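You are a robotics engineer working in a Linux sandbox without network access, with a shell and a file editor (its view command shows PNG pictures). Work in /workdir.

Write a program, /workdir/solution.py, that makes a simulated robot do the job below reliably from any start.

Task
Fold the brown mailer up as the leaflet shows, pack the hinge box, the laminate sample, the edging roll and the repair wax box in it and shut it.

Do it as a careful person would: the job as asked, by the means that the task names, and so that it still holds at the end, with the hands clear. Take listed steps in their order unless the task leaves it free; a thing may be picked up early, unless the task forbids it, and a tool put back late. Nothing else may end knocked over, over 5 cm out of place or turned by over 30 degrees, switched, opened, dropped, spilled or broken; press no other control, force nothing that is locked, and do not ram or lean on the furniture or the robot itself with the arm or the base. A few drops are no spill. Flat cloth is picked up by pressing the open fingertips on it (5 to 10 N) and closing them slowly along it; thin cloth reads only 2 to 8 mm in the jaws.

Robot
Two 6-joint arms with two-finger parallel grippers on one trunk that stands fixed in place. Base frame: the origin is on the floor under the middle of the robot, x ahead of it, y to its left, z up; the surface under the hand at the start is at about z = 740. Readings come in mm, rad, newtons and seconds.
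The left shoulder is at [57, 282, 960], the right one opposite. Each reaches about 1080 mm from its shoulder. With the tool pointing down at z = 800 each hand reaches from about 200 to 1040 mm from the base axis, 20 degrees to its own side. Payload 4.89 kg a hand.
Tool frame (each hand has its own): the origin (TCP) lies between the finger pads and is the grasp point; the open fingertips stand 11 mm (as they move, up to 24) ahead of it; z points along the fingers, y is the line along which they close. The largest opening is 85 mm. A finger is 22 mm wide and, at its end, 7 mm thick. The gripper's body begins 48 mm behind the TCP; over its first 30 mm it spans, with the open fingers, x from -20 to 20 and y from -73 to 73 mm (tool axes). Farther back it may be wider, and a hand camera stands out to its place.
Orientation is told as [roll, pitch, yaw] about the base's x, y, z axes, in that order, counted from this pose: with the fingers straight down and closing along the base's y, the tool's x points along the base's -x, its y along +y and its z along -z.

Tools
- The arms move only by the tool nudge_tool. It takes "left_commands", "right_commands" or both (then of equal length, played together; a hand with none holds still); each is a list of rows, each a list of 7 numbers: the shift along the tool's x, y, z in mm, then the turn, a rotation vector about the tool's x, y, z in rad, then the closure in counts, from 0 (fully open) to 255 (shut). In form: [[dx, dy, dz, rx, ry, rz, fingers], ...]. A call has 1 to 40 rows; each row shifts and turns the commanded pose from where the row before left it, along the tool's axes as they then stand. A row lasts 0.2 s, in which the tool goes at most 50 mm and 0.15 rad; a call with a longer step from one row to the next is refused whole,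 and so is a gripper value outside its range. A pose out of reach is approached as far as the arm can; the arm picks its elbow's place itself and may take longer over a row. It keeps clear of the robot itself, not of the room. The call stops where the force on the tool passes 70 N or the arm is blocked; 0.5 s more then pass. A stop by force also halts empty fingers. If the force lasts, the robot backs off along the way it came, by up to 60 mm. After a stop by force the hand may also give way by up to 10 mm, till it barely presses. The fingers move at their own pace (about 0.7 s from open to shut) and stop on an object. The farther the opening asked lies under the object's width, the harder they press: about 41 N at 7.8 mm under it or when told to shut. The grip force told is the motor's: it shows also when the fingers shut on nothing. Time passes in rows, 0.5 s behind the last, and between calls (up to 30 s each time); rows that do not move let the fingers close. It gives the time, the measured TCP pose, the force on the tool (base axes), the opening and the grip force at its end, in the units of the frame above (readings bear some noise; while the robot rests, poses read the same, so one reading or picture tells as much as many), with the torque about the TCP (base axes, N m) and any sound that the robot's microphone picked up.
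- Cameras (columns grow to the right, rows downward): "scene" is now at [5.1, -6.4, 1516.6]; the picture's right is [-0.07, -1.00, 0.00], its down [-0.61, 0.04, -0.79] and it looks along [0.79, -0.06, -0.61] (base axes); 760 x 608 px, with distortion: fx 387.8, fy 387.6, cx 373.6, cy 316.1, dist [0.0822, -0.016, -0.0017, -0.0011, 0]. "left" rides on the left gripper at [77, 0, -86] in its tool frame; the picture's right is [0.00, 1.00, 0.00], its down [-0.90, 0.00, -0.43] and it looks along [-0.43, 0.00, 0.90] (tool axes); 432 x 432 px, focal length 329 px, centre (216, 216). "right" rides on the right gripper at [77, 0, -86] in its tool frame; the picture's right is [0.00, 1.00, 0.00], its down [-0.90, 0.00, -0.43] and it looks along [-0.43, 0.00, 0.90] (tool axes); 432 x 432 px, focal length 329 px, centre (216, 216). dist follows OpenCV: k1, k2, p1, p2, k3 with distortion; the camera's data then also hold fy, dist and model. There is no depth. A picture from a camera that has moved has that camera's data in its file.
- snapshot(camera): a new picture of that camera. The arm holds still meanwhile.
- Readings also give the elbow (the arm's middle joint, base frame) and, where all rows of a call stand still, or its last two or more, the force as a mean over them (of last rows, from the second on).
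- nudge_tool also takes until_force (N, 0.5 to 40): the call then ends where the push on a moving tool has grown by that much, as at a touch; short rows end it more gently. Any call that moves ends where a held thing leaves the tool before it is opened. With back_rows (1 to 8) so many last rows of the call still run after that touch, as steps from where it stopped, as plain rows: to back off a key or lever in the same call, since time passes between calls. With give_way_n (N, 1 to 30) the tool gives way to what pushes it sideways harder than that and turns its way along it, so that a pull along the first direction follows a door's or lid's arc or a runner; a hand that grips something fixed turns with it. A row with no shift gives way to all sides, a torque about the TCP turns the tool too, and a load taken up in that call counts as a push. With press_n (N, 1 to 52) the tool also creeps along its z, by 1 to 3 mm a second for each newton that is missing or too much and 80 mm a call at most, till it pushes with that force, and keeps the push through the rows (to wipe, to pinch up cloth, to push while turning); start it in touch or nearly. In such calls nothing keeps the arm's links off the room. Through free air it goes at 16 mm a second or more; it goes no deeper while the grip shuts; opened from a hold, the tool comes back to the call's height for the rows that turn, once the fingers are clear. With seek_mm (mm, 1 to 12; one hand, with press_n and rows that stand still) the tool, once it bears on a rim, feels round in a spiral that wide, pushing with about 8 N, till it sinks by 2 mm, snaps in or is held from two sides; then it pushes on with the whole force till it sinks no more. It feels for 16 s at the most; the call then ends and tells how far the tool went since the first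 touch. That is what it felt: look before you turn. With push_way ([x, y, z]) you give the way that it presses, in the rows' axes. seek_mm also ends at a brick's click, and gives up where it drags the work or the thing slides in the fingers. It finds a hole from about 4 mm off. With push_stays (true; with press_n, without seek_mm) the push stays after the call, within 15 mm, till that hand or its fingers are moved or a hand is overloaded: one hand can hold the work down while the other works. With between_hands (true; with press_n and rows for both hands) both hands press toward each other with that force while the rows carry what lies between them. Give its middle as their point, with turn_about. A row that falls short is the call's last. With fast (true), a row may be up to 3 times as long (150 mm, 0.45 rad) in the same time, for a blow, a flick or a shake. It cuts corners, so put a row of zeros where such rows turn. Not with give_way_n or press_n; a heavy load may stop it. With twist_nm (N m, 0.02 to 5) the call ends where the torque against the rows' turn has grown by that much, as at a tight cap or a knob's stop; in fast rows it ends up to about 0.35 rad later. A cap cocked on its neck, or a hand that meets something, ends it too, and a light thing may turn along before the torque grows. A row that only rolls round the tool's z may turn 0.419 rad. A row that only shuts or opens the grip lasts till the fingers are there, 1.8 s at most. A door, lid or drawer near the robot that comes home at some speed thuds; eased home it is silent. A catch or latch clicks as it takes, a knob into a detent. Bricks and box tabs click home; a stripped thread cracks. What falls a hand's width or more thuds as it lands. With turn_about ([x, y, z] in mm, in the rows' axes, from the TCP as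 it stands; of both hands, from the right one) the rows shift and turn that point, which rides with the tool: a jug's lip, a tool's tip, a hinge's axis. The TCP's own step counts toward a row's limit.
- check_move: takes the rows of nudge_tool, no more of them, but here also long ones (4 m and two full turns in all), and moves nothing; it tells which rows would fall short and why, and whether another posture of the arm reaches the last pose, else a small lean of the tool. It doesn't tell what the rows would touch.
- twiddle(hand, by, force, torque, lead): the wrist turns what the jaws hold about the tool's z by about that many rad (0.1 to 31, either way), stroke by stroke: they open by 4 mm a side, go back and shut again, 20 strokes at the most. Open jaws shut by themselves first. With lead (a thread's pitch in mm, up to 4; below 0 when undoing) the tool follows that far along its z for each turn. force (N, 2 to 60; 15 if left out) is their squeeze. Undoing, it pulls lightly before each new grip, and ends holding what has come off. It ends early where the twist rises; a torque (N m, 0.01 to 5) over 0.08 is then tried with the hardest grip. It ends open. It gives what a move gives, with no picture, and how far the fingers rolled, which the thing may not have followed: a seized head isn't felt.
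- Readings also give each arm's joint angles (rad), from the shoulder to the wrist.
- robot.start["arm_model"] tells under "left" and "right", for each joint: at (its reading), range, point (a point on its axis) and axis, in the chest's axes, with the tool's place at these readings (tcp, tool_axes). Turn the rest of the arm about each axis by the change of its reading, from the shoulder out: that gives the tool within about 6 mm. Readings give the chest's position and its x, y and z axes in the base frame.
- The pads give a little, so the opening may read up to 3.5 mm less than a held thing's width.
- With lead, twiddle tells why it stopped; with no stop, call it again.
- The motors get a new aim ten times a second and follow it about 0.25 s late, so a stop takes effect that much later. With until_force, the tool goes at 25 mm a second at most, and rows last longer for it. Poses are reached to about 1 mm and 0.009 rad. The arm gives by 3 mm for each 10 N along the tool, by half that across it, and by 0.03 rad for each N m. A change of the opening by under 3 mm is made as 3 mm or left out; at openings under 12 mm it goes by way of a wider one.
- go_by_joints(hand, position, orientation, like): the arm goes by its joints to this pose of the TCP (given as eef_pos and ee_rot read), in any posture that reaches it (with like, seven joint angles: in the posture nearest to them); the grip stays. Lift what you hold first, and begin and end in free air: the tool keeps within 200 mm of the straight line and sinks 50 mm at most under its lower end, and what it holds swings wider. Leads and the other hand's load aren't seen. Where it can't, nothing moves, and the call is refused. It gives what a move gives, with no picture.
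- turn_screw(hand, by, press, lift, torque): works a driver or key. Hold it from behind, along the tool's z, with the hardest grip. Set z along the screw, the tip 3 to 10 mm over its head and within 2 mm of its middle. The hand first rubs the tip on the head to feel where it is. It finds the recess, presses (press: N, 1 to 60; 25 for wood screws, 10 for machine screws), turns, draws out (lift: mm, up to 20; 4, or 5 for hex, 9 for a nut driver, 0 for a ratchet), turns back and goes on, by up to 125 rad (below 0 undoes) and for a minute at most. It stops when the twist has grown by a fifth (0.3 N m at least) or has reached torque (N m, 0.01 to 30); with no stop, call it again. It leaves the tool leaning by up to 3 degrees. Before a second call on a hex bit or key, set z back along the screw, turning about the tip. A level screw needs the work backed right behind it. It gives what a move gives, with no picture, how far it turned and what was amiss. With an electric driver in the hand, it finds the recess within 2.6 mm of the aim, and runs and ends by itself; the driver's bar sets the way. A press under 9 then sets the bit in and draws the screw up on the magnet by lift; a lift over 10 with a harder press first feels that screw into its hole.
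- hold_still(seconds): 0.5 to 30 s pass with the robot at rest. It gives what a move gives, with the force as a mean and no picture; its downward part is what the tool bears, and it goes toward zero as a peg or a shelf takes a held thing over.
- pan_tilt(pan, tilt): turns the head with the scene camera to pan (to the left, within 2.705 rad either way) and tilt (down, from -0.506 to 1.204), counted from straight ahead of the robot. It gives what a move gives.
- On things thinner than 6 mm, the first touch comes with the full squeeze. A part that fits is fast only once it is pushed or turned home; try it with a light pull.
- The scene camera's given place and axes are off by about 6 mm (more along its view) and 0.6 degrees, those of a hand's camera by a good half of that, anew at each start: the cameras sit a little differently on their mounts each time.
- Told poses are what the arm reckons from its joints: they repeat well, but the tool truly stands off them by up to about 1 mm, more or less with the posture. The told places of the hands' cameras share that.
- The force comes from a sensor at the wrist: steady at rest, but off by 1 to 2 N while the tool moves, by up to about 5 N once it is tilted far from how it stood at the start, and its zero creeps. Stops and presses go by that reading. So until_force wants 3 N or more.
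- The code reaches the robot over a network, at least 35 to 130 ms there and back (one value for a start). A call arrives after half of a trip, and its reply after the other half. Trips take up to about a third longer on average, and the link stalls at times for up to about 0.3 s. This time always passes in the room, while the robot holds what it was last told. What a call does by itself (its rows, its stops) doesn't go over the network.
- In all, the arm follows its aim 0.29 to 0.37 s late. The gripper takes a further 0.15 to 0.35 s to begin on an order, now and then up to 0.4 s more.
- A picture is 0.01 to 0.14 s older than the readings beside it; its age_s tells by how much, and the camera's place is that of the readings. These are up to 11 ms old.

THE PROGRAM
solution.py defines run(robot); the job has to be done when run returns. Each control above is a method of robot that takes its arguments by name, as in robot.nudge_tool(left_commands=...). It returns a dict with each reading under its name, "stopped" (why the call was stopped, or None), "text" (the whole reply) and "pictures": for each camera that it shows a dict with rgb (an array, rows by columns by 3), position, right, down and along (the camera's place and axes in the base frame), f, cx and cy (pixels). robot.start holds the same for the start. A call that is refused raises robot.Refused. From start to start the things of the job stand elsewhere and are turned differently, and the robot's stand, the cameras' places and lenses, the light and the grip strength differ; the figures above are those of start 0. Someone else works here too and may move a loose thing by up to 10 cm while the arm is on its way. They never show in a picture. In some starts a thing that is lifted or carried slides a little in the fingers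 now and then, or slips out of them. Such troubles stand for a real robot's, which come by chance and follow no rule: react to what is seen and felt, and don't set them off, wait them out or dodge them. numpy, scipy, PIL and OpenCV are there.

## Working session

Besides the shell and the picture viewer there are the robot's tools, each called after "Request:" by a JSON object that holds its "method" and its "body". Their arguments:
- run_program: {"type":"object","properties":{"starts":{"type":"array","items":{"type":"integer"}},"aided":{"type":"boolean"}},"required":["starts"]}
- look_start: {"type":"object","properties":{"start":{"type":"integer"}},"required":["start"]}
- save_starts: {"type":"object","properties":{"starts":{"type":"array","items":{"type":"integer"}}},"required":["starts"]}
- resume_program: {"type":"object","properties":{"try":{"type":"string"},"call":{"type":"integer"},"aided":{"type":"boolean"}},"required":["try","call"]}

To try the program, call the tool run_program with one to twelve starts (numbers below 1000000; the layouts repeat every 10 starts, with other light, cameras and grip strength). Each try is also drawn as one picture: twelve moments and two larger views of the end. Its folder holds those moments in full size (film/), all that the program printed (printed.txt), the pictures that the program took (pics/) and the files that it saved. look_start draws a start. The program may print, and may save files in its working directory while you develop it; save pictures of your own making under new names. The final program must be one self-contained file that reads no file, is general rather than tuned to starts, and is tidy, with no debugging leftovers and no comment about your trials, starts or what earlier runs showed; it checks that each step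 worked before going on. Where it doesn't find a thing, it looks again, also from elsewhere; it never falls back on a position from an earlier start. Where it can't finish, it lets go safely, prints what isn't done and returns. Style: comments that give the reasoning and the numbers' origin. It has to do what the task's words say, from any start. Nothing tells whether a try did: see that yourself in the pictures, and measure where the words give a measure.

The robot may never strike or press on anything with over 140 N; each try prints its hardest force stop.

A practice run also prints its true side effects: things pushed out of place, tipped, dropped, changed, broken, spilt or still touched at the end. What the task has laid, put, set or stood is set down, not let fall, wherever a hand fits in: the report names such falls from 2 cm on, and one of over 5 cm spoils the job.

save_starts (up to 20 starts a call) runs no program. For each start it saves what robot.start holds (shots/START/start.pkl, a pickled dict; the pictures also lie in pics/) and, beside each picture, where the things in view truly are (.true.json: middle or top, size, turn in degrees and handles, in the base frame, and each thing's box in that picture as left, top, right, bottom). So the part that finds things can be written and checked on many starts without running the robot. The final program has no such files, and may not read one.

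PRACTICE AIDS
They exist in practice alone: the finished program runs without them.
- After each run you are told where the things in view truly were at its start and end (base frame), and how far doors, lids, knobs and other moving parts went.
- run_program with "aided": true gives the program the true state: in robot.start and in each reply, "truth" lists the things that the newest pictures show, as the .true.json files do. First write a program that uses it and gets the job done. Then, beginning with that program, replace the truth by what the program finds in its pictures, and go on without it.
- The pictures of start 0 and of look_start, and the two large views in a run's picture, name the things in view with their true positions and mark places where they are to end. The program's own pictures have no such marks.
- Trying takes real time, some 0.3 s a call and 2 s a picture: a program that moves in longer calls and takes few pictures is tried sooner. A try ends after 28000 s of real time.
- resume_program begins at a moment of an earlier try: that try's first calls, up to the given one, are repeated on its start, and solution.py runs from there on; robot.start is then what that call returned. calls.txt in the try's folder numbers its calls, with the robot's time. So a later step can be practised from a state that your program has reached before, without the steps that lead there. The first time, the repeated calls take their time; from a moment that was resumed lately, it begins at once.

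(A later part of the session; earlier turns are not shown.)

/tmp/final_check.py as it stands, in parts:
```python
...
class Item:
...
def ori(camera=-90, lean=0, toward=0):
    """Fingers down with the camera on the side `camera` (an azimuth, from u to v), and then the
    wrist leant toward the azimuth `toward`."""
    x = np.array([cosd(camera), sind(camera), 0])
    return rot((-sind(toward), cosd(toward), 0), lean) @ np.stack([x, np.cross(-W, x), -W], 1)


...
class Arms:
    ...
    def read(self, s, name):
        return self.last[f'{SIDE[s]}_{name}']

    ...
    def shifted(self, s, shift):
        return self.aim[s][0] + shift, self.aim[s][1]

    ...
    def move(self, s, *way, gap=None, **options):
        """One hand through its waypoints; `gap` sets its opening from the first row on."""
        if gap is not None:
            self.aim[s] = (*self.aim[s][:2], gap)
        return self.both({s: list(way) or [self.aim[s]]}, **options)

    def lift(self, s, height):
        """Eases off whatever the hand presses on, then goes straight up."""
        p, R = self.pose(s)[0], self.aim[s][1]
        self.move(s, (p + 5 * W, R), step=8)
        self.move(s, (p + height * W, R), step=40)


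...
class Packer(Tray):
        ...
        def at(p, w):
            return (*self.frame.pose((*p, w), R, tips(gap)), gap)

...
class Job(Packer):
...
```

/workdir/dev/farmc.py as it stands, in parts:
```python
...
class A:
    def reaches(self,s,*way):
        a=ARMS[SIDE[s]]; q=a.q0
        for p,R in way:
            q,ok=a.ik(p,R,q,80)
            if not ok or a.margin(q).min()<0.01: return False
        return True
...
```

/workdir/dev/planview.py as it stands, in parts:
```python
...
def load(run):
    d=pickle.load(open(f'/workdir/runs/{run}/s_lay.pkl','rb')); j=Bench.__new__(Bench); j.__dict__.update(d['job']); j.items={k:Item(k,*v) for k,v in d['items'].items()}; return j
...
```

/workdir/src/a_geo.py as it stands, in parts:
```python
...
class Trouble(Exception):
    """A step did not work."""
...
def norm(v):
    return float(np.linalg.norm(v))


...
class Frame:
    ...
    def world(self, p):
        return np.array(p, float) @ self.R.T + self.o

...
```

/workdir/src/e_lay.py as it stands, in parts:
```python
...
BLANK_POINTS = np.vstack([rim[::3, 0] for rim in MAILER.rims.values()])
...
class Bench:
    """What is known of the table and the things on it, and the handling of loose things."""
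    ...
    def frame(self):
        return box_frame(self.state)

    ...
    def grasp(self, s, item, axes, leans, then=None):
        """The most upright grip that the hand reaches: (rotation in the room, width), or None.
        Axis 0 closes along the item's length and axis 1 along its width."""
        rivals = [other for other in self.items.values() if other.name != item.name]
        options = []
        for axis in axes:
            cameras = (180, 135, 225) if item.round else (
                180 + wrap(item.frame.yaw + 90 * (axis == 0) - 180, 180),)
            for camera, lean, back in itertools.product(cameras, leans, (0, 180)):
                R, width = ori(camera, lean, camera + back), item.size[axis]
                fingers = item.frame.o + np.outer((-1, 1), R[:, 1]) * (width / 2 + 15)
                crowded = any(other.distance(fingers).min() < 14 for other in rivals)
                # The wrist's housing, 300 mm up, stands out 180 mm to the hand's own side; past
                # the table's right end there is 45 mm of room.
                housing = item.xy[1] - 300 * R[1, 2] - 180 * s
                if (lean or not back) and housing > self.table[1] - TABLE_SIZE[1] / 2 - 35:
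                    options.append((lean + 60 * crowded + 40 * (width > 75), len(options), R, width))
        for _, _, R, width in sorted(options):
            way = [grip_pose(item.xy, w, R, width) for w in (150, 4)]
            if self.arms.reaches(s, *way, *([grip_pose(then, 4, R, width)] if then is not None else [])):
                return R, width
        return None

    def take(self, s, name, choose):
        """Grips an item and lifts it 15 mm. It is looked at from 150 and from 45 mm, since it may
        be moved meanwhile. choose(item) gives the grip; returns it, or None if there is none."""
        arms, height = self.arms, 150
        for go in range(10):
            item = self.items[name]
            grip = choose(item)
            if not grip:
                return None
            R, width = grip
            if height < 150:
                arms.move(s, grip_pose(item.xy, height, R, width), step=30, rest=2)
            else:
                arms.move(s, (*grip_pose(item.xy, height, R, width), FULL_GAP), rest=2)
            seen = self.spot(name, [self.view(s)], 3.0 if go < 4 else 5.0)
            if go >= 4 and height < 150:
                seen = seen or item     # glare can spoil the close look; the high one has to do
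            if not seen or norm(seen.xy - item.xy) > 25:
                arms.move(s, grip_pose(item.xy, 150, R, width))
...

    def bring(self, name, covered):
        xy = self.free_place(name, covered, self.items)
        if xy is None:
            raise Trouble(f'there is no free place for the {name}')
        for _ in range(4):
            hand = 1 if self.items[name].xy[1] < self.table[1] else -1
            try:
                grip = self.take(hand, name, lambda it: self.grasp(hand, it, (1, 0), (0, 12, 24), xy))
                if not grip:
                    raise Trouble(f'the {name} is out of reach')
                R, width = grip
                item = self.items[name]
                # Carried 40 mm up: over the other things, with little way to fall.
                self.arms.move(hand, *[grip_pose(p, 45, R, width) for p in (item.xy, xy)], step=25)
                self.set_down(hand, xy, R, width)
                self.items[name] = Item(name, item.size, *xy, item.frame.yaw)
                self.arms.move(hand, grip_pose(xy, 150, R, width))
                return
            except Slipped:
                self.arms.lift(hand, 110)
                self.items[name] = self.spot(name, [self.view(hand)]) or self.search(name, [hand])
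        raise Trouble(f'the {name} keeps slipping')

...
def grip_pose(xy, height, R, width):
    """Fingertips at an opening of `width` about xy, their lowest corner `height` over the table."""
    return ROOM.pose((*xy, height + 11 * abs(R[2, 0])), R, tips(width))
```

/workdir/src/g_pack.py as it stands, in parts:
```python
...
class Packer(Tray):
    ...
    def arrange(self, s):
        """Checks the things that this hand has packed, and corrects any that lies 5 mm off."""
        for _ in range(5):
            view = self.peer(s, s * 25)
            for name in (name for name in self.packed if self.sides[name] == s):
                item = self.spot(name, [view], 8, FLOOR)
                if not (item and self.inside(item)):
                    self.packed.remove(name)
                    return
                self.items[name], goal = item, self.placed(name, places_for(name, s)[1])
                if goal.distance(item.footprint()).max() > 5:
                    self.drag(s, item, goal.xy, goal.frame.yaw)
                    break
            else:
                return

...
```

```bash
cd /workdir && python3 - <<'E'
p='src/e_lay.py'; s=open(p).read()
old='''        for _, _, R, width in sorted(options):
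            way = [grip_pose(item.xy, w, R, width) for w in (150, 4)]
            if self.arms.reaches(s, *way, *([grip_pose(then, 4, R, width)] if then is not None else [])):
                return R, width
        return None
'''
new='''        # The reach is shortest at the height from which the item is looked at. 10 mm are kept in
        # hand, as a closer look may place it a little farther out.
        stops = [(item.xy + (10, 0), 150), (item.xy, 4)] + ([] if then is None else [(then, 150)])
        for _, _, R, width in sorted(options):
            if self.arms.reaches(s, *[grip_pose(xy, w, R, width) for xy, w in stops]):
                return R, width
        return None
'''
assert old in s; s=s.replace(old,new)
old='''    def bring(self, name, covered):
'''
new='''    def draw_near(self, s, item, xy):
        """A thing that no grip reaches is drawn 90 mm toward xy under the shut fingers. They press
        with about 10 N, and their lean of 40 degrees adds some 160 mm to the reach."""
        arms, way = self.arms, np.append(xy - item.xy, 0) / norm(xy - item.xy)
        R = ori(180, 40, math.degrees(math.atan2(way[1], way[0])))
        arms.move(s, *[(*grip_pose(item.xy, w, R, 0), 0) for w in (150, 100, 30)])
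        if arms.move(s, grip_pose(item.xy, 7, R, 0), step=8, touch=4):
            arms.move(s, arms.shifted(s, -3 * W), arms.shifted(s, 90 * way - 3 * W), step=6, rest=1)
            self.items[item.name] = Item(item.name, item.size, *(item.xy + 90 * way[:2]), item.frame.yaw)
        arms.lift(s, 130)

    def bring(self, name, covered):
'''
assert old in s; s=s.replace(old,new)
old='''                if not grip:
                    raise Trouble(f'the {name} is out of reach')
'''
new='''                if not grip:
                    self.draw_near(hand, self.items[name], xy)
                    continue
'''
assert old in s; s=s.replace(old,new)
old='''        for _ in range(4):
            hand = 1 if'''
new='''        for _ in range(5):
            hand = 1 if'''
assert old in s; s=s.replace(old,new)
s=s.replace("raise Trouble(f'the {name} keeps slipping')","raise Trouble(f'the {name} could not be brought nearer')")
open(p,'w').write(s)
E
cat > dev/resume.py <<'E'
RESUME=[]
_g=Bench.grasp
def grasp(self,s,item,axes,leans,then=None):
    if np.hypot(item.xy[0]-57,item.xy[1]+282*s)>870: return None
    return _g(self,s,item,axes,leans,then)
Bench.grasp=grasp
_st=Job.steps
def _far(j):
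    for n,it in list(j.items.items()):
        if np.hypot(it.xy[0]-57,it.xy[1]+282*j.sides[n])>870: j.bring(n,j.frame.world(BLANK_POINTS))
Job.steps=lambda j:[_st(j)[0],('far',lambda:_far(j))]
E
./mk
```

```text
(no output)
```

Request:
{"method": "run_program", "body": {"starts": [3,41], "aided": true}}

```text
start 3: the program ran to its end; ended at 79 s after 55 calls; force stops 0; side effects: none; picture: runs/063_start3/film.png
truly, at the start (base frame, mm): brown mailer middle [749.0, -76.0, 741.0], turned -103.0 degrees; hinge box middle [742.0, 239.0, 749.0], turned -61.0 degrees; brown mailer inside top [753.0, -77.0, 743.0], turned -103.0 degrees; laminate sample middle [735.0, -385.0, 749.0], turned -33.0 degrees; edging roll middle [958.0, -440.0, 749.0], turned 101.0 degrees; repair wax box middle [966.0, 193.0, 748.0], turned 21.0 degrees; brown mailer left front ear middle [687.0, 71.0, 741.0], turned to -0.0 degrees (shut 90.0, open 0.0); brown mailer left inner wall middle [796.0, 122.0, 741.0], turned to 0.0 degrees (shut 90.0, open 0.0); brown mailer left wall top middle [788.0, 89.0, 741.0], turned to 0.0 degrees (shut 90.0, open 0.0); brown mailer right front ear middle [627.0, -180.0, 741.0], turned to -0.0 degrees (shut 90.0, open 0.0); brown mailer left outer wall middle [780.0, 55.0, 741.0], turned to 0.0 degrees (shut 90.0, open 0.0); brown mailer right inner wall middle [702.0, -275.0, 741.0], turned to 0.0 degrees (shut 90.0, open 0.0); brown mailer right wall top middle [710.0, -242.0, 741.0], turned to 0.0 degrees (shut 90.0, open 0.0); brown mailer right outer wall middle [718.0, -208.0, 741.0], turned to 0.0 degrees (shut 90.0, open 0.0); brown mailer left back ear middle [871.0, 27.0, 741.0], turned to 0.0 degrees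 (shut 90.0, open 0.0); brown mailer front wall middle [656.0, -54.0, 741.0], turned to 0.0 degrees (shut 90.0, open 0.0)
truly, at the end (base frame, mm): brown mailer middle [749.0, -76.0, 741.0], turned -103.0 degrees; hinge box middle [742.0, 239.0, 749.0], turned -61.0 degrees; brown mailer inside top [753.0, -77.0, 743.0], turned -103.0 degrees; laminate sample middle [735.0, -385.0, 749.0], turned -33.0 degrees; edging roll middle [826.0, -448.0, 749.0], turned 107.0 degrees; repair wax box middle [843.0, 271.0, 748.0], turned 21.0 degrees; brown mailer left inner wall middle [796.0, 122.0, 741.0], turned to 0.0 degrees (shut 90.0, open 0.0); brown mailer left wall top middle [788.0, 89.0, 741.0], turned to 0.0 degrees (shut 90.0, open 0.0); brown mailer right inner wall middle [702.0, -275.0, 741.0], turned to 0.0 degrees (shut 90.0, open 0.0); brown mailer right back ear middle [811.0, -223.0, 741.0], turned to 0.0 degrees (shut 90.0, open 0.0); brown mailer left outer wall middle [780.0, 55.0, 741.0], turned to 0.0 degrees (shut 90.0, open 0.0); brown mailer right lid wing middle [908.0, -233.0, 741.0], turned to 0.0 degrees (shut 90.0, open 0.0); leaflet middle [1124.0, 300.0, 873.0], turned -90.0 degrees; brown mailer right wall top middle [710.0, -242.0, 741.0], turned to 0.0 degrees (shut 90.0, open 0.0); brown mailer left back ear middle [871.0, 27.0, 741.0], turned to 0.0 degrees (shut 90.0, open 0.0); brown mailer left front ear middle [687.0, 71.0, 741.0], turned to -0.0 degrees (shut 90.0, open 0.0)
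truly, parts that move: brown mailer left front ear turns from 90 (shut) to 0 (open) degrees: -0 at the start, -0 to -0 on the way, -0 at the end; brown mailer left inner wall turns from 90 (shut) to 0 (open) degrees: 0 at the start, 0 to 0 on the way, 0 at the end; brown mailer left wall top turns from 90 (shut) to 0 (open) degrees: 0 at the start, 0 to 0 on the way, 0 at the end; brown mailer right front ear turns from 90 (shut) to 0 (open) degrees: -0 at the start, -0 to -0 on the way, -0 at the end; brown mailer left outer wall turns from 90 (shut) to 0 (open) degrees: 0 at the start, 0 to 0 on the way, 0 at the end; brown mailer right inner wall turns from 90 (shut) to 0 (open) degrees: 0 at the start, 0 to 0 on the way, 0 at the end; brown mailer right wall top turns from 90 (shut) to 0 (open) degrees: 0 at the start, 0 to 0 on the way, 0 at the end; brown mailer right outer wall turns from 90 (shut) to 0 (open) degrees: 0 at the start, 0 to 0 on the way, 0 at the end
done 79.1

start 41: the program ran to its end; ended at 51 s after 34 calls; force stops 0; side effects: none; picture: runs/063_start41/film.png
truly, at the start (base frame, mm): brown mailer middle [753.0, -91.0, 741.0], turned -112.0 degrees; hinge box middle [892.0, 211.0, 749.0], turned 38.0 degrees; brown mailer inside top [757.0, -93.0, 743.0], turned -112.0 degrees; laminate sample middle [969.0, -405.0, 749.0], turned -93.0 degrees; edging roll middle [825.0, -462.0, 749.0], turned -170.0 degrees; repair wax box middle [750.0, 348.0, 748.0], turned 64.0 degrees; brown mailer right inner wall middle [678.0, -281.0, 741.0], turned to 0.0 degrees (shut 90.0, open 0.0); brown mailer right wall top middle [690.0, -249.0, 741.0], turned to 0.0 degrees (shut 90.0, open 0.0); brown mailer right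 front ear middle [618.0, -176.0, 741.0], turned to -0.0 degrees (shut 90.0, open 0.0); brown mailer right outer wall middle [703.0, -217.0, 741.0], turned to 0.0 degrees (shut 90.0, open 0.0); brown mailer right back ear middle [793.0, -246.0, 741.0], turned to 0.0 degrees (shut 90.0, open 0.0); brown mailer left front ear middle [714.0, 63.0, 741.0], turned to -0.0 degrees (shut 90.0, open 0.0); brown mailer front wall middle [665.0, -56.0, 741.0], turned to 0.0 degrees (shut 90.0, open 0.0); brown mailer right lid wing middle [888.0, -270.0, 741.0], turned to 0.0 degrees (shut 90.0, open 0.0); brown mailer left wall top middle [817.0, 66.0, 741.0], turned to 0.0 degrees (shut 90.0, open 0.0); brown mailer left inner wall middle [829.0, 98.0, 741.0], turned to 0.0 degrees (shut 90.0, open 0.0)
truly, at the end (base frame, mm): brown mailer middle [753.0, -91.0, 741.0], turned -112.0 degrees; hinge box middle [892.0, 211.0, 749.0], turned 38.0 degrees; brown mailer inside top [757.0, -93.0, 743.0], turned -112.0 degrees; laminate sample middle [747.0, -391.0, 749.0], turned -93.0 degrees; edging roll middle [825.0, -462.0, 749.0], turned -170.0 degrees; repair wax box middle [750.0, 348.0, 748.0], turned 64.0 degrees; brown mailer right inner wall middle [678.0, -281.0, 741.0], turned to 0.0 degrees (shut 90.0, open 0.0); brown mailer right wall top middle [690.0, -249.0, 741.0], turned to 0.0 degrees (shut 90.0, open 0.0); brown mailer right back ear middle [793.0, -246.0, 741.0], turned to 0.0 degrees (shut 90.0, open 0.0); brown mailer right outer wall middle [703.0, -217.0, 741.0], turned to 0.0 degrees (shut 90.0, open 0.0); brown mailer right lid wing middle [888.0, -270.0, 741.0], turned to 0.0 degrees (shut 90.0, open 0.0); brown mailer left front ear middle [714.0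, 63.0, 741.0], turned to -0.0 degrees (shut 90.0, open 0.0); brown mailer right front ear middle [618.0, -176.0, 741.0], turned to -0.0 degrees (shut 90.0, open 0.0); brown mailer front wall middle [665.0, -56.0, 741.0], turned to 0.0 degrees (shut 90.0, open 0.0); brown mailer back wall middle [842.0, -127.0, 741.0], turned to -0.0 degrees (shut 90.0, open 0.0); brown mailer left outer wall middle [804.0, 34.0, 741.0], turned to 0.0 degrees (shut 90.0, open 0.0)
truly, parts that move: brown mailer right inner wall turns from 90 (shut) to 0 (open) degrees: 0 at the start, 0 to 0 on the way, 0 at the end; brown mailer right wall top turns from 90 (shut) to 0 (open) degrees: 0 at the start, 0 to 0 on the way, 0 at the end; brown mailer right front ear turns from 90 (shut) to 0 (open) degrees: -0 at the start, -0 to -0 on the way, -0 at the end; brown mailer right outer wall turns from 90 (shut) to 0 (open) degrees: 0 at the start, 0 to 0 on the way, 0 at the end; brown mailer right back ear turns from 90 (shut) to 0 (open) degrees: 0 at the start, 0 to 0 on the way, 0 at the end; brown mailer left front ear turns from 90 (shut) to 0 (open) degrees: -0 at the start, -0 to -0 on the way, -0 at the end; brown mailer front wall turns from 90 (shut) to 0 (open) degrees: 0 at the start, 0 to 0 on the way, 0 at the end; brown mailer right lid wing turns from 90 (shut) to 0 (open) degrees: 0 at the start, 0 to 0 on the way, 0 at the end
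done 50.6
```

```bash
cd /workdir && for r in 063_start3 063_start41; do sed -n '/step lay/,$p' runs/$r/log.txt | cut -c1-170; echo; done; python3 - <<'E'
import json
for n in range(10):
    T=json.load(open(f'shots/{n}/pics/000_scene.true.json')); T=T if isinstance(T,list) else T['things']
    print(n,[(t['centre'],t.get('size'),t['yaw'],t.get('tilt')) for t in T if t['name']=='leaflet'],[t['name'] for t in T if not t['name'].startswith('brown') and t['name'] not in('leaflet','hinge box','repair wax box','laminate sample','edging roll')])
E
```

```text
#### step lay after call 13
14 draw_near:929 R[306,288,36]F[2,1,1] | [0,0,1]y1 
15 draw_near:930 R[306,288,25]F[2,1,1] | [0,0,1]y1  TEXT ['stopped in row 3 (right hand): the force on the tool changed by as much as was asked; the commanded pose now l'
16 draw_near:931 R[331,201,23]F[1,1,1] | [0,0,1]y1 
17 draw_near:933 R[330,200,29]F[2,1,0] | [0,0,1]y1 
18 draw_near:933 R[331,200,154]F[2,1,0] | [0,0,1]y1 
19 grasp:845 check every row is in reach
20 take:862 R[331,201,161]F[0,0,1] | [0,0,1]y1 
21 ## spot edgin edgin [331, 201, 9] err [0.2, 0.5] 0 tilt 0 misfit 0.6 
22 grasp:845 check every row is in reach
23 take:860 R[331,200,55]F[0,0,1] | [0,0,1]y1 
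24 ## spot edgin edgin [331, 201, 9] err [-0.6, 0.5] 0 tilt 0 misfit 0.5 
25 close_on:885 R[331,199,39]F[0,0,1]g74/0 | [0,0,1]y1 
26 close_on:886 R[331,199,12]F[0,0,1]g74/0 | [0,0,1]y1 
27 close_on:888 R[331,199,6]F[0,0,1]g52/18 | [0,0,1]y1 
28 close_on:891 R[331,199,21]F[1,0,0]g52/18 | [0,0,1]y1 
29 bring:949 R[342,160,46]F[0,0,1]g52/18 | [0,0,1]y1 
30 set_down:900 R[342,160,27]F[0,0,0]g52/17 | [0,0,1]y1 
31 set_down:901 R[342,160,6]F[1,0,4]g52/18 | [0,0,1]y1 
32 set_down:903 R[342,160,6]F[1,0,1]g59/0 | [0,0,1]y1 
33 set_down:904 R[342,160,29]F[0,0,0]g59/0 | [0,0,1]y1 
34 bring:952 R[342,160,152]F[0,1,0]g59/0 | [0,0,1]y1 
35 draw_near:929 L[-313,143,37]F[0,0,0] | [0,0,1]y1 
36 draw_near:930 L[-314,143,24]F[0,1,1] | [0,0,1]y1  TEXT ['stopped in row 3 (left hand): the force on the tool changed by as much as was asked; the commanded pose now li
37 draw_near:931 L[-344,59,24]F[1,2,3] | [0,0,1]y1 
38 draw_near:933 L[-343,59,30]F[0,0,-1] | [0,0,1]y1 
39 draw_near:933 L[-343,59,154]F[0,0,-1] | [0,0,1]y1 
40 grasp:845 check every row is in reach
41 take:862 L[-343,59,163]F[0,-1,0] | [0,0,1]y1 
42 ## spot repai repai [-342, 63, 8] err [0.9, 0.2] -0.2 tilt 0 misfit 0.5 
43 grasp:845 check every row is in reach
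44 take:860 L[-342,63,59]F[0,0,0] | [0,0,1]y1 
45 ## spot repai repai [-342, 63, 8] err [1.3, 0.1] 0.2 tilt 0 misfit 0.4 
46 close_on:885 L[-342,63,37]F[0,0,0]g55/0 | [0,0,1]y1 
47 close_on:886 L[-342,64,10]F[0,0,0]g55/0 | [0,0,1]y1 
48 close_on:888 L[-342,64,6]F[0,-1,1]g34/18 | [0,0,1]y1 
49 close_on:891 L[-342,64,21]F[1,0,-1]g34/18 | [0,0,1]y1 
50 bring:949 L[-360,9,46]F[0,0,-1]g34/18 | [0,0,1]y1 
51 set_down:900 L[-360,9,29]F[0,-1,0]g34/18 | [0,0,1]y1 
52 set_down:901 L[-361,9,6]F[0,0,2]g34/17 | [0,0,1]y1 
53 set_down:903 L[-361,9,6]F[0,0,0]g40/0 | [0,0,1]y1 
54 set_down:904 L[-360,9,29]F[0,0,-1]g40/0 | [0,0,1]y1 
55 bring:952 L[-361,9,152]F[0,0,-1]g40/0 | [0,0,1]y1 

#### step lay after call 13
14 draw_near:929 R[210,313,37]F[0,-1,0] | [-1,-2,1]y-0 
15 draw_near:930 R[210,314,25]F[0,-1,2] | [-1,-2,1]y-0  TEXT ['stopped in row 3 (right hand): the force on the tool changed by as much as was asked; the commanded pose no
16 draw_near:931 R[239,230,25]F[0,2,7] | [-1,-2,1]y-0 
17 draw_near:933 R[240,230,29]F[1,-1,0] | [-1,-2,1]y-0 
18 draw_near:933 R[240,230,154]F[1,-1,0] | [-1,-2,1]y-0 
19 grasp:845 check every row is in reach
20 take:862 R[239,228,160]F[0,0,0] | [-1,-2,1]y-0 
21 ## spot lamin lamin [241, 231, 9] err [1.8, -1.5] -0.1 tilt 0 misfit 0.6 
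22 grasp:845 check every row is in reach
23 take:860 R[242,234,55]F[0,0,0] | [-1,-2,1]y-0 
24 ## spot lamin lamin [241, 231, 9] err [1.9, -0.5] -0.2 tilt 0 misfit 0.6 
25 close_on:885 R[241,234,36]F[0,0,0]g65/0 | [-1,-2,1]y-0 
26 close_on:886 R[241,233,9]F[0,0,0]g65/0 | [-1,-2,1]y-0 
27 close_on:888 R[241,233,4]F[0,0,1]g45/25 | [-1,-2,1]y-0 
28 close_on:891 R[241,233,19]F[0,0,0]g45/24 | [-1,-2,1]y-0 
29 bring:949 R[281,103,44]F[0,0,0]g45/25 | [-1,-2,1]y-0 
30 set_down:900 R[281,104,26]F[0,0,0]g45/24 | [-1,-2,1]y-0 
31 set_down:901 R[281,104,4]F[0,-1,4]g45/24 | [-1,-2,1]y-0 
32 set_down:903 R[281,104,5]F[0,0,0]g50/0 | [-1,-2,1]y-0 
33 set_down:904 R[281,103,27]F[0,0,0]g50/0 | [-1,-2,1]y-0 
34 bring:952 R[281,103,150]F[0,0,0]g50/0 | [-1,-2,1]y-0 

0 [] []
1 [] []
2 [] []
3 [] []
4 [] []
5 [] []
6 [] []
7 [] []
8 [] []
9 [] []
```

```bash
cd /workdir && sed -i 's/arms.move(s, arms.shifted(s, -3 \* W), arms.shifted(s, 90 \* way - 3 \* W), step=6, rest=1)/arms.move(s, arms.shifted(s, -6 * W), arms.shifted(s, 90 * way - 6 * W), step=6, rest=1)/' src/e_lay.py && echo 'RESUME=[]' > dev/resume.py && ./mk final && cp solution.py keep/final_v2.py && diff keep/final_v1.py solution.py
```

```text
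840a841,843
>         # The reach is shortest at the height from which the item is looked at. 10 mm are kept in
>         # hand, as a closer look may place it a little farther out.
>         stops = [(item.xy + (10, 0), 150), (item.xy, 4)] + ([] if then is None else [(then, 150)])
842,843c845
<             way = [grip_pose(item.xy, w, R, width) for w in (120, 4)]
<             if self.arms.reaches(s, *way, *([grip_pose(then, 4, R, width)] if then is not None else [])):
---
>             if self.arms.reaches(s, *[grip_pose(xy, w, R, width) for xy, w in stops]):
921a924,934
>     def draw_near(self, s, item, xy):
>         """A thing that no grip reaches is drawn 90 mm toward xy under the shut fingers. They press
>         with about 10 N, and their lean of 40 degrees adds some 160 mm to the reach."""
>         arms, way = self.arms, np.append(xy - item.xy, 0) / norm(xy - item.xy)
>         R = ori(180, 40, math.degrees(math.atan2(way[1], way[0])))
>         arms.move(s, *[(*grip_pose(item.xy, w, R, 0), 0) for w in (150, 100, 30)])
>         if arms.move(s, grip_pose(item.xy, 7, R, 0), step=8, touch=4):
>             arms.move(s, arms.shifted(s, -6 * W), arms.shifted(s, 90 * way - 6 * W), step=6, rest=1)
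>             self.items[item.name] = Item(item.name, item.size, *(item.xy + 90 * way[:2]), item.frame.yaw)
>         arms.lift(s, 130)
> 
926c939
<         for _ in range(4):
---
>         for _ in range(5):
931c944,945
<                     raise Trouble(f'the {name} is out of reach')
---
>                     self.draw_near(hand, self.items[name], xy)
>                     continue
943c957
<         raise Trouble(f'the {name} keeps slipping')
---
>         raise Trouble(f'the {name} could not be brought nearer')
```

Request:
{"method": "run_program", "body": {"starts": [41,50,51,52,53,54,55,56,57,58,59,63]}}

```text
start 41: the program ran to its end; ended at 775 s after 425 calls; force stops 0; side effects: none; picture: runs/064_start41/film.png
truly, at the start (base frame, mm): brown mailer middle [753.0, -91.0, 741.0], turned -112.0 degrees; hinge box middle [892.0, 211.0, 749.0], turned 38.0 degrees; brown mailer inside top [757.0, -93.0, 743.0], turned -112.0 degrees; laminate sample middle [969.0, -405.0, 749.0], turned -93.0 degrees; edging roll middle [825.0, -462.0, 749.0], turned -170.0 degrees; repair wax box middle [750.0, 348.0, 748.0], turned 64.0 degrees; brown mailer right inner wall middle [678.0, -281.0, 741.0], turned to 0.0 degrees (shut 90.0, open 0.0); brown mailer right wall top middle [690.0, -249.0, 741.0], turned to 0.0 degrees (shut 90.0, open 0.0); brown mailer right front ear middle [618.0, -176.0, 741.0], turned to -0.0 degrees (shut 90.0, open 0.0); brown mailer right outer wall middle [703.0, -217.0, 741.0], turned to 0.0 degrees (shut 90.0, open 0.0); brown mailer right back ear middle [793.0, -246.0, 741.0], turned to 0.0 degrees (shut 90.0, open 0.0); brown mailer left front ear middle [714.0, 63.0, 741.0], turned to -0.0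 degrees (shut 90.0, open 0.0); brown mailer front wall middle [665.0, -56.0, 741.0], turned to 0.0 degrees (shut 90.0, open 0.0); brown mailer right lid wing middle [888.0, -270.0, 741.0], turned to 0.0 degrees (shut 90.0, open 0.0); brown mailer left wall top middle [817.0, 66.0, 741.0], turned to 0.0 degrees (shut 90.0, open 0.0); brown mailer left inner wall middle [829.0, 98.0, 741.0], turned to 0.0 degrees (shut 90.0, open 0.0)
truly, at the end (base frame, mm): brown mailer middle [705.0, -84.0, 741.0], turned -89.0 degrees; hinge box middle [739.0, -44.0, 752.0], turned -89.0 degrees; brown mailer inside top [709.0, -84.0, 743.0], turned -89.0 degrees; laminate sample middle [743.0, -129.0, 752.0], turned -89.0 degrees; edging roll middle [685.0, -120.0, 752.0], turned -169.0 degrees; repair wax box middle [684.0, -38.0, 751.0], turned 92.0 degrees; brown mailer left wall top middle [703.0, 16.0, 804.0], turned to 92.4 degrees (shut 90.0, open 0.0); brown mailer right wall top middle [706.0, -184.0, 804.0], turned to 91.7 degrees (shut 90.0, open 0.0); brown mailer left outer wall middle [703.0, 19.0, 773.0], turned to 89.6 degrees (shut 90.0, open 0.0); brown mailer left lid wing middle [703.0, 7.0, 779.0], turned to 92.1 degrees (shut 90.0, open 0.0); brown mailer right outer wall middle [706.0, -188.0, 773.0], turned to 89.6 degrees (shut 90.0, open 0.0); brown mailer left inner wall middle [703.0, 12.0, 773.0], turned to 86.9 degrees (shut 90.0, open 0.0); brown mailer right lid wing middle [706.0, -176.0, 779.0], turned to 91.6 degrees (shut 90.0, open 0.0); brown mailer right inner wall middle [706.0, -181.0, 773.0], turned to 87.7 degrees (shut 90.0, open 0.0); brown mailer lid middle [705.0, -84.0, 802.0], turned to 91.0 degrees (shut 90.0, open 0.0); brown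 mailer tuck flap middle [643.0, -85.0, 772.0], turned to 88.6 degrees (shut 90.0, open 0.0)
truly, parts that move: brown mailer right inner wall turns from 90 (shut) to 0 (open) degrees: 0 at the start, 0 to 109.1 on the way, 87.7 at the end; brown mailer right wall top turns from 90 (shut) to 0 (open) degrees: 0 at the start, 0 to 94.1 on the way, 91.7 at the end; brown mailer right front ear turns from 90 (shut) to 0 (open) degrees: -0 at the start, -75.3 to 159.7 on the way, 89.6 at the end; brown mailer right outer wall turns from 90 (shut) to 0 (open) degrees: 0 at the start, 0 to 90.4 on the way, 89.6 at the end; brown mailer right back ear turns from 90 (shut) to 0 (open) degrees: 0 at the start, -78.9 to 156.7 on the way, 89.6 at the end; brown mailer left front ear turns from 90 (shut) to 0 (open) degrees: -0 at the start, -78.9 to 158.6 on the way, 89.6 at the end; brown mailer front wall turns from 90 (shut) to 0 (open) degrees: 0 at the start, -1.9 to 161.7 on the way, 89.3 at the end; brown mailer right lid wing turns from 90 (shut) to 0 (open) degrees: 0 at the start, -16.7 to 158.4 on the way, 91.6 at the end
The mailer is folded, packed and shut.

start 50: the program ran to its end; ended at 792 s after 433 calls; force stops 0; side effects: none; picture: runs/064_start50/film.png
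truly, at the start (base frame, mm): brown mailer middle [732.0, -31.0, 741.0], turned -113.0 degrees; hinge box middle [770.0, 417.0, 749.0], turned -20.0 degrees; brown mailer inside top [736.0, -32.0, 743.0], turned -113.0 degrees; laminate sample middle [858.0, -321.0, 749.0], turned 146.0 degrees; edging roll middle [678.0, -456.0, 749.0], turned -45.0 degrees; repair wax box middle [623.0, 159.0, 748.0], turned -150.0 degrees; brown mailer right inner wall middle [651.0, -218.0, 741.0], turned to 0.0 degrees (shut 90.0, open 0.0); brown mailer right back ear middle [768.0, -186.0, 741.0], turned to 0.0 degrees (shut 90.0, open 0.0); brown mailer right wall top middle [665.0, -187.0, 741.0], turned to 0.0 degrees (shut 90.0, open 0.0); brown mailer right outer wall middle [679.0, -155.0, 741.0], turned to 0.0 degrees (shut 90.0, open 0.0); brown mailer right lid wing middle [862.0, -212.0, 741.0], turned to 0.0 degrees (shut 90.0, open 0.0); brown mailer left front ear middle [696.0, 124.0, 741.0], turned to -0.0 degrees (shut 90.0, open 0.0); brown mailer right front ear middle [595.0, -112.0, 741.0], turned to -0.0 degrees (shut 90.0, open 0.0); brown mailer back wall middle [820.0, -69.0, 741.0], turned to -0.0 degrees (shut 90.0, open 0.0); brown mailer front wall middle [645.0, 7.0, 741.0], turned to 0.0 degrees (shut 90.0, open 0.0); brown mailer lid middle [906.0, -106.0, 741.0], turned to -0.0 degrees (shut 90.0, open 0.0)
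truly, at the end (base frame, mm): brown mailer middle [653.0, -30.0, 741.0], turned -89.0 degrees; hinge box middle [688.0, 10.0, 752.0], turned -89.0 degrees; brown mailer inside top [657.0, -30.0, 743.0], turned -89.0 degrees; laminate sample middle [692.0, -75.0, 752.0], turned -88.0 degrees; edging roll middle [637.0, -63.0, 752.0], turned -44.0 degrees; repair wax box middle [632.0, 16.0, 751.0], turned -87.0 degrees; brown mailer right wall top middle [655.0, -130.0, 804.0], turned to 91.7 degrees (shut 90.0, open 0.0); brown mailer left wall top middle [651.0, 70.0, 804.0], turned to 91.4 degrees (shut 90.0, open 0.0); brown mailer right outer wall middle [656.0, -133.0, 773.0], turned to 89.6 degrees (shut 90.0, open 0.0); brown mailer left outer wall middle [651.0, 74.0, 773.0], turned to 89.6 degrees (shut 90.0, open 0.0); brown mailer right lid wing middle [655.0, -121.0, 779.0], turned to 92.1 degrees (shut 90.0, open 0.0); brown mailer right inner wall middle [655.0, -126.0, 773.0], turned to 87.7 degrees (shut 90.0, open 0.0); brown mailer left lid wing middle [651.0, 62.0, 779.0], turned to 91.2 degrees (shut 90.0, open 0.0); brown mailer left inner wall middle [651.0, 67.0, 773.0], turned to 88.0 degrees (shut 90.0, open 0.0); brown mailer lid middle [654.0, -30.0, 802.0], turned to 91.1 degrees (shut 90.0, open 0.0); brown mailer tuck flap middle [592.0, -31.0, 772.0], turned to 88.5 degrees (shut 90.0, open 0.0)
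truly, parts that move: brown mailer right inner wall turns from 90 (shut) to 0 (open) degrees: 0 at the start, 0 to 110.2 on the way, 87.7 at the end; brown mailer right back ear turns from 90 (shut) to 0 (open) degrees: 0 at the start, -78.9 to 157.4 on the way, 89.6 at the end; brown mailer right wall top turns from 90 (shut) to 0 (open) degrees: 0 at the start, 0 to 94.1 on the way, 91.7 at the end; brown mailer right outer wall turns from 90 (shut) to 0 (open) degrees: 0 at the start, -0.1 to 90.4 on the way, 89.6 at the end; brown mailer right lid wing turns from 90 (shut) to 0 (open) degrees: 0 at the start, -14.3 to 159.2 on the way, 92.1 at the end; brown mailer left front ear turns from 90 (shut) to 0 (open) degrees: -0 at the start, -78.9 to 158.1 on the way, 89.6 at the end; brown mailer right front ear turns from 90 (shut) to 0 (open) degrees: -0 at the start, -78.9 to 159.5 on the way, 89.6 at the end; brown mailer back wall turns from 90 (shut) to 0 (open) degrees: -0 at the start, -0.7 to 161.9 on the way, 91 at the end
The mailer is folded, packed and shut.

start 51: the program ran to its end; ended at 843 s after 468 calls; force stops 0; side effects: none; picture: runs/064_start51/film.png
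truly, at the start (base frame, mm): brown mailer middle [753.0, -91.0, 741.0], turned -112.0 degrees; hinge box middle [892.0, 211.0, 749.0], turned 38.0 degrees; brown mailer inside top [757.0, -93.0, 743.0], turned -112.0 degrees; laminate sample middle [969.0, -405.0, 749.0], turned -93.0 degrees; edging roll middle [825.0, -462.0, 749.0], turned -170.0 degrees; repair wax box middle [750.0, 348.0, 748.0], turned 64.0 degrees; brown mailer right inner wall middle [678.0, -281.0, 741.0], turned to 0.0 degrees (shut 90.0, open 0.0); brown mailer right wall top middle [690.0, -249.0, 741.0], turned to 0.0 degrees (shut 90.0, open 0.0); brown mailer left front ear middle [714.0, 63.0, 741.0], turned to -0.0 degrees (shut 90.0, open 0.0); brown mailer right outer wall middle [703.0, -217.0, 741.0], turned to 0.0 degrees (shut 90.0, open 0.0); brown mailer right front ear middle [618.0, -176.0, 741.0], turned to -0.0 degrees (shut 90.0, open 0.0); brown mailer front wall middle [665.0, -56.0, 741.0], turned to 0.0 degrees (shut 90.0, open 0.0); brown mailer right back ear middle [793.0, -246.0, 741.0], turned to 0.0 degrees (shut 90.0, open 0.0); brown mailer left outer wall middle [804.0, 34.0, 741.0], turned to 0.0 degrees (shut 90.0, open 0.0); brown mailer left wall top middle [817.0, 66.0, 741.0], turned to 0.0 degrees (shut 90.0, open 0.0); brown mailer left inner wall middle [829.0, 98.0, 741.0], turned to 0.0 degrees (shut 90.0, open 0.0)
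truly, at the end (base frame, mm): brown mailer middle [703.0, -77.0, 741.0], turned -90.0 degrees; hinge box middle [738.0, -38.0, 752.0], turned -89.0 degrees; brown mailer inside top [707.0, -77.0, 743.0], turned -90.0 degrees; laminate sample middle [740.0, -122.0, 752.0], turned -89.0 degrees; edging roll middle [682.0, -111.0, 752.0], turned -169.0 degrees; repair wax box middle [684.0, -32.0, 751.0], turned 92.0 degrees; brown mailer right wall top middle [703.0, -178.0, 804.0], turned to 92.5 degrees (shut 90.0, open 0.0); brown mailer left wall top middle [703.0, 23.0, 804.0], turned to 92.4 degrees (shut 90.0, open 0.0); brown mailer right outer wall middle [703.0, -181.0, 773.0], turned to 89.6 degrees (shut 90.0, open 0.0); brown mailer left outer wall middle [703.0, 26.0, 773.0], turned to 89.6 degrees (shut 90.0, open 0.0); brown mailer right inner wall middle [703.0, -174.0, 773.0], turned to 86.8 degrees (shut 90.0, open 0.0); brown mailer right lid wing middle [703.0, -167.0, 779.0], turned to 95.3 degrees (shut 90.0, open 0.0); brown mailer left lid wing middle [703.0, 13.0, 779.0], turned to 93.3 degrees (shut 90.0, open 0.0); brown mailer left inner wall middle [703.0, 19.0, 773.0], turned to 86.9 degrees (shut 90.0, open 0.0); brown mailer lid middle [703.0, -77.0, 802.0], turned to 91.0 degrees (shut 90.0, open 0.0); brown mailer tuck flap middle [642.0, -77.0, 772.0], turned to 88.5 degrees (shut 90.0, open 0.0)
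truly, parts that move: brown mailer right inner wall turns from 90 (shut) to 0 (open) degrees: 0 at the start, 0 to 101.5 on the way, 86.8 at the end; brown mailer right wall top turns from 90 (shut) to 0 (open) degrees: 0 at the start, 0 to 94.6 on the way, 92.5 at the end; brown mailer left front ear turns from 90 (shut) to 0 (open) degrees: -0 at the start, -78.9 to 161.9 on the way, 89.6 at the end; brown mailer right outer wall turns from 90 (shut) to 0 (open) degrees: 0 at the start, 0 to 90.4 on the way, 89.6 at the end; brown mailer right front ear turns from 90 (shut) to 0 (open) degrees: -0 at the start, -76.5 to 159.9 on the way, 89.6 at the end; brown mailer front wall turns from 90 (shut) to 0 (open) degrees: 0 at the start, -2 to 161.7 on the way, 89.3 at the end; brown mailer right back ear turns from 90 (shut) to 0 (open) degrees: 0 at the start, -78.7 to 158.8 on the way, 89.6 at the end; brown mailer left outer wall turns from 90 (shut) to 0 (open) degrees: 0 at the start, 0 to 90.4 on the way, 89.6 at the end
The hinge box slipped out of the fingers.
The mailer is folded, packed and shut.

start 52: the program ran to its end; ended at 844 s after 451 calls; force stops 0; side effects: none; picture: runs/064_start52/film.png
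truly, at the start (base frame, mm): brown mailer middle [762.0, -21.0, 741.0], turned -123.0 degrees; hinge box middle [907.0, 308.0, 749.0], turned -68.0 degrees; brown mailer inside top [766.0, -23.0, 743.0], turned -123.0 degrees; laminate sample middle [806.0, -443.0, 749.0], turned -57.0 degrees; edging roll middle [721.0, -332.0, 749.0], turned -97.0 degrees; repair wax box middle [638.0, 191.0, 748.0], turned 31.0 degrees; brown mailer right inner wall middle [650.0, -191.0, 741.0], turned to 0.0 degrees (shut 90.0, open 0.0); brown mailer right wall top middle [669.0, -162.0, 741.0], turned to 0.0 degrees (shut 90.0, open 0.0); brown mailer right outer wall middle [688.0, -133.0, 741.0], turned to 0.0 degrees (shut 90.0, open 0.0); brown mailer right back ear middle [770.0, -180.0, 741.0], turned to 0.0 degrees (shut 90.0, open 0.0); brown mailer right front ear middle [613.0, -76.0, 741.0], turned to -0.0 degrees (shut 90.0, open 0.0); brown mailer left front ear middle [754.0, 139.0, 741.0], turned to -0.0 degrees (shut 90.0, open 0.0); brown mailer right lid wing middle [858.0, -222.0, 741.0], turned to 0.0 degrees (shut 90.0, open 0.0); brown mailer front wall middle [683.0, 32.0, 741.0], turned to 0.0 degrees (shut 90.0, open 0.0); brown mailer back wall middle [842.0, -73.0, 741.0], turned to -0.0 degrees (shut 90.0, open 0.0); brown mailer left outer wall middle [837.0, 92.0, 741.0], turned to 0.0 degrees (shut 90.0, open 0.0)
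truly, at the end (base frame, mm): brown mailer middle [655.0, -29.0, 741.0], turned -90.0 degrees; hinge box middle [690.0, 11.0, 752.0], turned -90.0 degrees; brown mailer inside top [659.0, -29.0, 743.0], turned -90.0 degrees; laminate sample middle [693.0, -75.0, 752.0], turned 90.0 degrees; edging roll middle [634.0, -63.0, 752.0], turned -97.0 degrees; repair wax box middle [636.0, 19.0, 751.0], turned 91.0 degrees; brown mailer right wall top middle [654.0, -129.0, 804.0], turned to 91.8 degrees (shut 90.0, open 0.0); brown mailer left wall top middle [655.0, 71.0, 804.0], turned to 92.7 degrees (shut 90.0, open 0.0); brown mailer right outer wall middle [654.0, -133.0, 773.0], turned to 89.6 degrees (shut 90.0, open 0.0); brown mailer left outer wall middle [655.0, 74.0, 773.0], turned to 89.6 degrees (shut 90.0, open 0.0); brown mailer right lid wing middle [654.0, -120.0, 779.0], turned to 93.6 degrees (shut 90.0, open 0.0); brown mailer right inner wall middle [654.0, -125.0, 773.0], turned to 87.5 degrees (shut 90.0, open 0.0); brown mailer left lid wing middle [655.0, 62.0, 779.0], turned to 91.9 degrees (shut 90.0, open 0.0); brown mailer left inner wall middle [655.0, 67.0, 773.0], turned to 86.6 degrees (shut 90.0, open 0.0); brown mailer lid middle [655.0, -29.0, 802.0], turned to 90.9 degrees (shut 90.0, open 0.0); brown mailer tuck flap middle [593.0, -29.0, 772.0], turned to 88.7 degrees (shut 90.0, open 0.0)
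truly, parts that move: brown mailer right inner wall turns from 90 (shut) to 0 (open) degrees: 0 at the start, 0 to 108.5 on the way, 87.5 at the end; brown mailer right wall top turns from 90 (shut) to 0 (open) degrees: 0 at the start, 0 to 94.1 on the way, 91.8 at the end; brown mailer right outer wall turns from 90 (shut) to 0 (open) degrees: 0 at the start, 0 to 90.4 on the way, 89.6 at the end; brown mailer right back ear turns from 90 (shut) to 0 (open) degrees: 0 at the start, -78.7 to 158.5 on the way, 89.6 at the end; brown mailer right front ear turns from 90 (shut) to 0 (open) degrees: -0 at the start, -76.7 to 159 on the way, 89.6 at the end; brown mailer left front ear turns from 90 (shut) to 0 (open) degrees: -0 at the start, -78.9 to 159.4 on the way, 89.6 at the end; brown mailer right lid wing turns from 90 (shut) to 0 (open) degrees: 0 at the start, -17.2 to 161.7 on the way, 93.6 at the end; brown mailer front wall turns from 90 (shut) to 0 (open) degrees: 0 at the start, -1.8 to 161.8 on the way, 89.2 at the end
The mailer is folded, packed and shut.

start 53: the program ran to its end; ended at 803 s after 451 calls; force stops 0; side effects: none; picture: runs/064_start53/film.png
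truly, at the start (base frame, mm): brown mailer middle [749.0, -76.0, 741.0], turned -103.0 degrees; hinge box middle [742.0, 239.0, 749.0], turned -61.0 degrees; brown mailer inside top [753.0, -77.0, 743.0], turned -103.0 degrees; laminate sample middle [735.0, -385.0, 749.0], turned -33.0 degrees; edging roll middle [958.0, -440.0, 749.0], turned 101.0 degrees; repair wax box middle [966.0, 193.0, 748.0], turned 21.0 degrees; brown mailer left front ear middle [687.0, 71.0, 741.0], turned to -0.0 degrees (shut 90.0, open 0.0); brown mailer left inner wall middle [796.0, 122.0, 741.0], turned to 0.0 degrees (shut 90.0, open 0.0); brown mailer left wall top middle [788.0, 89.0, 741.0], turned to 0.0 degrees (shut 90.0, open 0.0); brown mailer left outer wall middle [780.0, 55.0, 741.0], turned to 0.0 degrees (shut 90.0, open 0.0); brown mailer right front ear middle [627.0, -180.0, 741.0], turned to -0.0 degrees (shut 90.0, open 0.0); brown mailer right inner wall middle [702.0, -275.0, 741.0], turned to 0.0 degrees (shut 90.0, open 0.0); brown mailer right wall top middle [710.0, -242.0, 741.0], turned to 0.0 degrees (shut 90.0, open 0.0); brown mailer right outer wall middle [718.0, -208.0, 741.0], turned to 0.0 degrees (shut 90.0, open 0.0); brown mailer front wall middle [656.0, -54.0, 741.0], turned to 0.0 degrees (shut 90.0, open 0.0); brown mailer left back ear middle [871.0, 27.0, 741.0], turned to 0.0 degrees (shut 90.0, open 0.0)
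truly, at the end (base frame, mm): brown mailer middle [704.0, -81.0, 741.0], turned -89.0 degrees; hinge box middle [738.0, -43.0, 752.0], turned -89.0 degrees; brown mailer inside top [708.0, -81.0, 743.0], turned -89.0 degrees; laminate sample middle [744.0, -126.0, 752.0], turned 92.0 degrees; edging roll middle [687.0, -114.0, 752.0], turned 106.0 degrees; repair wax box middle [683.0, -36.0, 751.0], turned 92.0 degrees; brown mailer left wall top middle [702.0, 20.0, 804.0], turned to 91.6 degrees (shut 90.0, open 0.0); brown mailer right wall top middle [707.0, -181.0, 804.0], turned to 90.7 degrees (shut 90.0, open 0.0); brown mailer left outer wall middle [702.0, 23.0, 773.0], turned to 89.6 degrees (shut 90.0, open 0.0); brown mailer right outer wall middle [707.0, -184.0, 773.0], turned to 89.6 degrees (shut 90.0, open 0.0); brown mailer left lid wing middle [703.0, 10.0, 779.0], turned to 92.9 degrees (shut 90.0, open 0.0); brown mailer left inner wall middle [703.0, 16.0, 773.0], turned to 87.8 degrees (shut 90.0, open 0.0); brown mailer right lid wing middle [707.0, -172.0, 779.0], turned to 92.4 degrees (shut 90.0, open 0.0); brown mailer right inner wall middle [706.0, -177.0, 773.0], turned to 88.7 degrees (shut 90.0, open 0.0); brown mailer lid middle [705.0, -81.0, 802.0], turned to 91.4 degrees (shut 90.0, open 0.0); brown mailer tuck flap middle [643.0, -82.0, 772.0], turned to 88.1 degrees (shut 90.0, open 0.0)
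truly, parts that move: brown mailer left front ear turns from 90 (shut) to 0 (open) degrees: -0 at the start, -78.9 to 158.4 on the way, 89.6 at the end; brown mailer left inner wall turns from 90 (shut) to 0 (open) degrees: 0 at the start, 0 to 114.1 on the way, 87.8 at the end; brown mailer left wall top turns from 90 (shut) to 0 (open) degrees: 0 at the start, 0 to 93.9 on the way, 91.6 at the end; brown mailer left outer wall turns from 90 (shut) to 0 (open) degrees: 0 at the start, 0 to 90.5 on the way, 89.6 at the end; brown mailer right front ear turns from 90 (shut) to 0 (open) degrees: -0 at the start, -77 to 159.2 on the way, 89.6 at the end; brown mailer right inner wall turns from 90 (shut) to 0 (open) degrees: 0 at the start, 0 to 110.4 on the way, 88.7 at the end; brown mailer right wall top turns from 90 (shut) to 0 (open) degrees: 0 at the start, 0 to 94.1 on the way, 90.7 at the end; brown mailer right outer wall turns from 90 (shut) to 0 (open) degrees: 0 at the start, 0 to 90.4 on the way, 89.6 at the end
The edging roll slipped out of the fingers.
The mailer is folded, packed and shut.

start 54: the program ran to its end; ended at 801 s after 438 calls; force stops 0; side effects: none; picture: runs/064_start54/film.png
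truly, at the start (base frame, mm): brown mailer middle [745.0, 28.0, 741.0], turned -101.0 degrees; hinge box middle [750.0, 361.0, 749.0], turned -165.0 degrees; brown mailer inside top [749.0, 28.0, 743.0], turned -101.0 degrees; laminate sample middle [797.0, -330.0, 749.0], turned -84.0 degrees; edging roll middle [701.0, -380.0, 749.0], turned 41.0 degrees; repair wax box middle [930.0, 274.0, 748.0], turned 171.0 degrees; brown mailer left front ear middle [678.0, 173.0, 741.0], turned to -0.0 degrees (shut 90.0, open 0.0); brown mailer right inner wall middle [706.0, -172.0, 741.0], turned to 0.0 degrees (shut 90.0, open 0.0); brown mailer left wall top middle [778.0, 195.0, 741.0], turned to 0.0 degrees (shut 90.0, open 0.0); brown mailer left inner wall middle [784.0, 229.0, 741.0], turned to 0.0 degrees (shut 90.0, open 0.0); brown mailer left outer wall middle [771.0, 161.0, 741.0], turned to 0.0 degrees (shut 90.0, open 0.0); brown mailer right wall top middle [713.0, -138.0, 741.0], turned to 0.0 degrees (shut 90.0, open 0.0); brown mailer front wall middle [652.0, 47.0, 741.0], turned to 0.0 degrees (shut 90.0, open 0.0); brown mailer right outer wall middle [719.0, -104.0, 741.0], turned to 0.0 degrees (shut 90.0, open 0.0); brown mailer right front ear middle [628.0, -80.0, 741.0], turned to -0.0 degrees (shut 90.0, open 0.0); brown mailer right back ear middle [813.0, -116.0, 741.0], turned to 0.0 degrees (shut 90.0, open 0.0)
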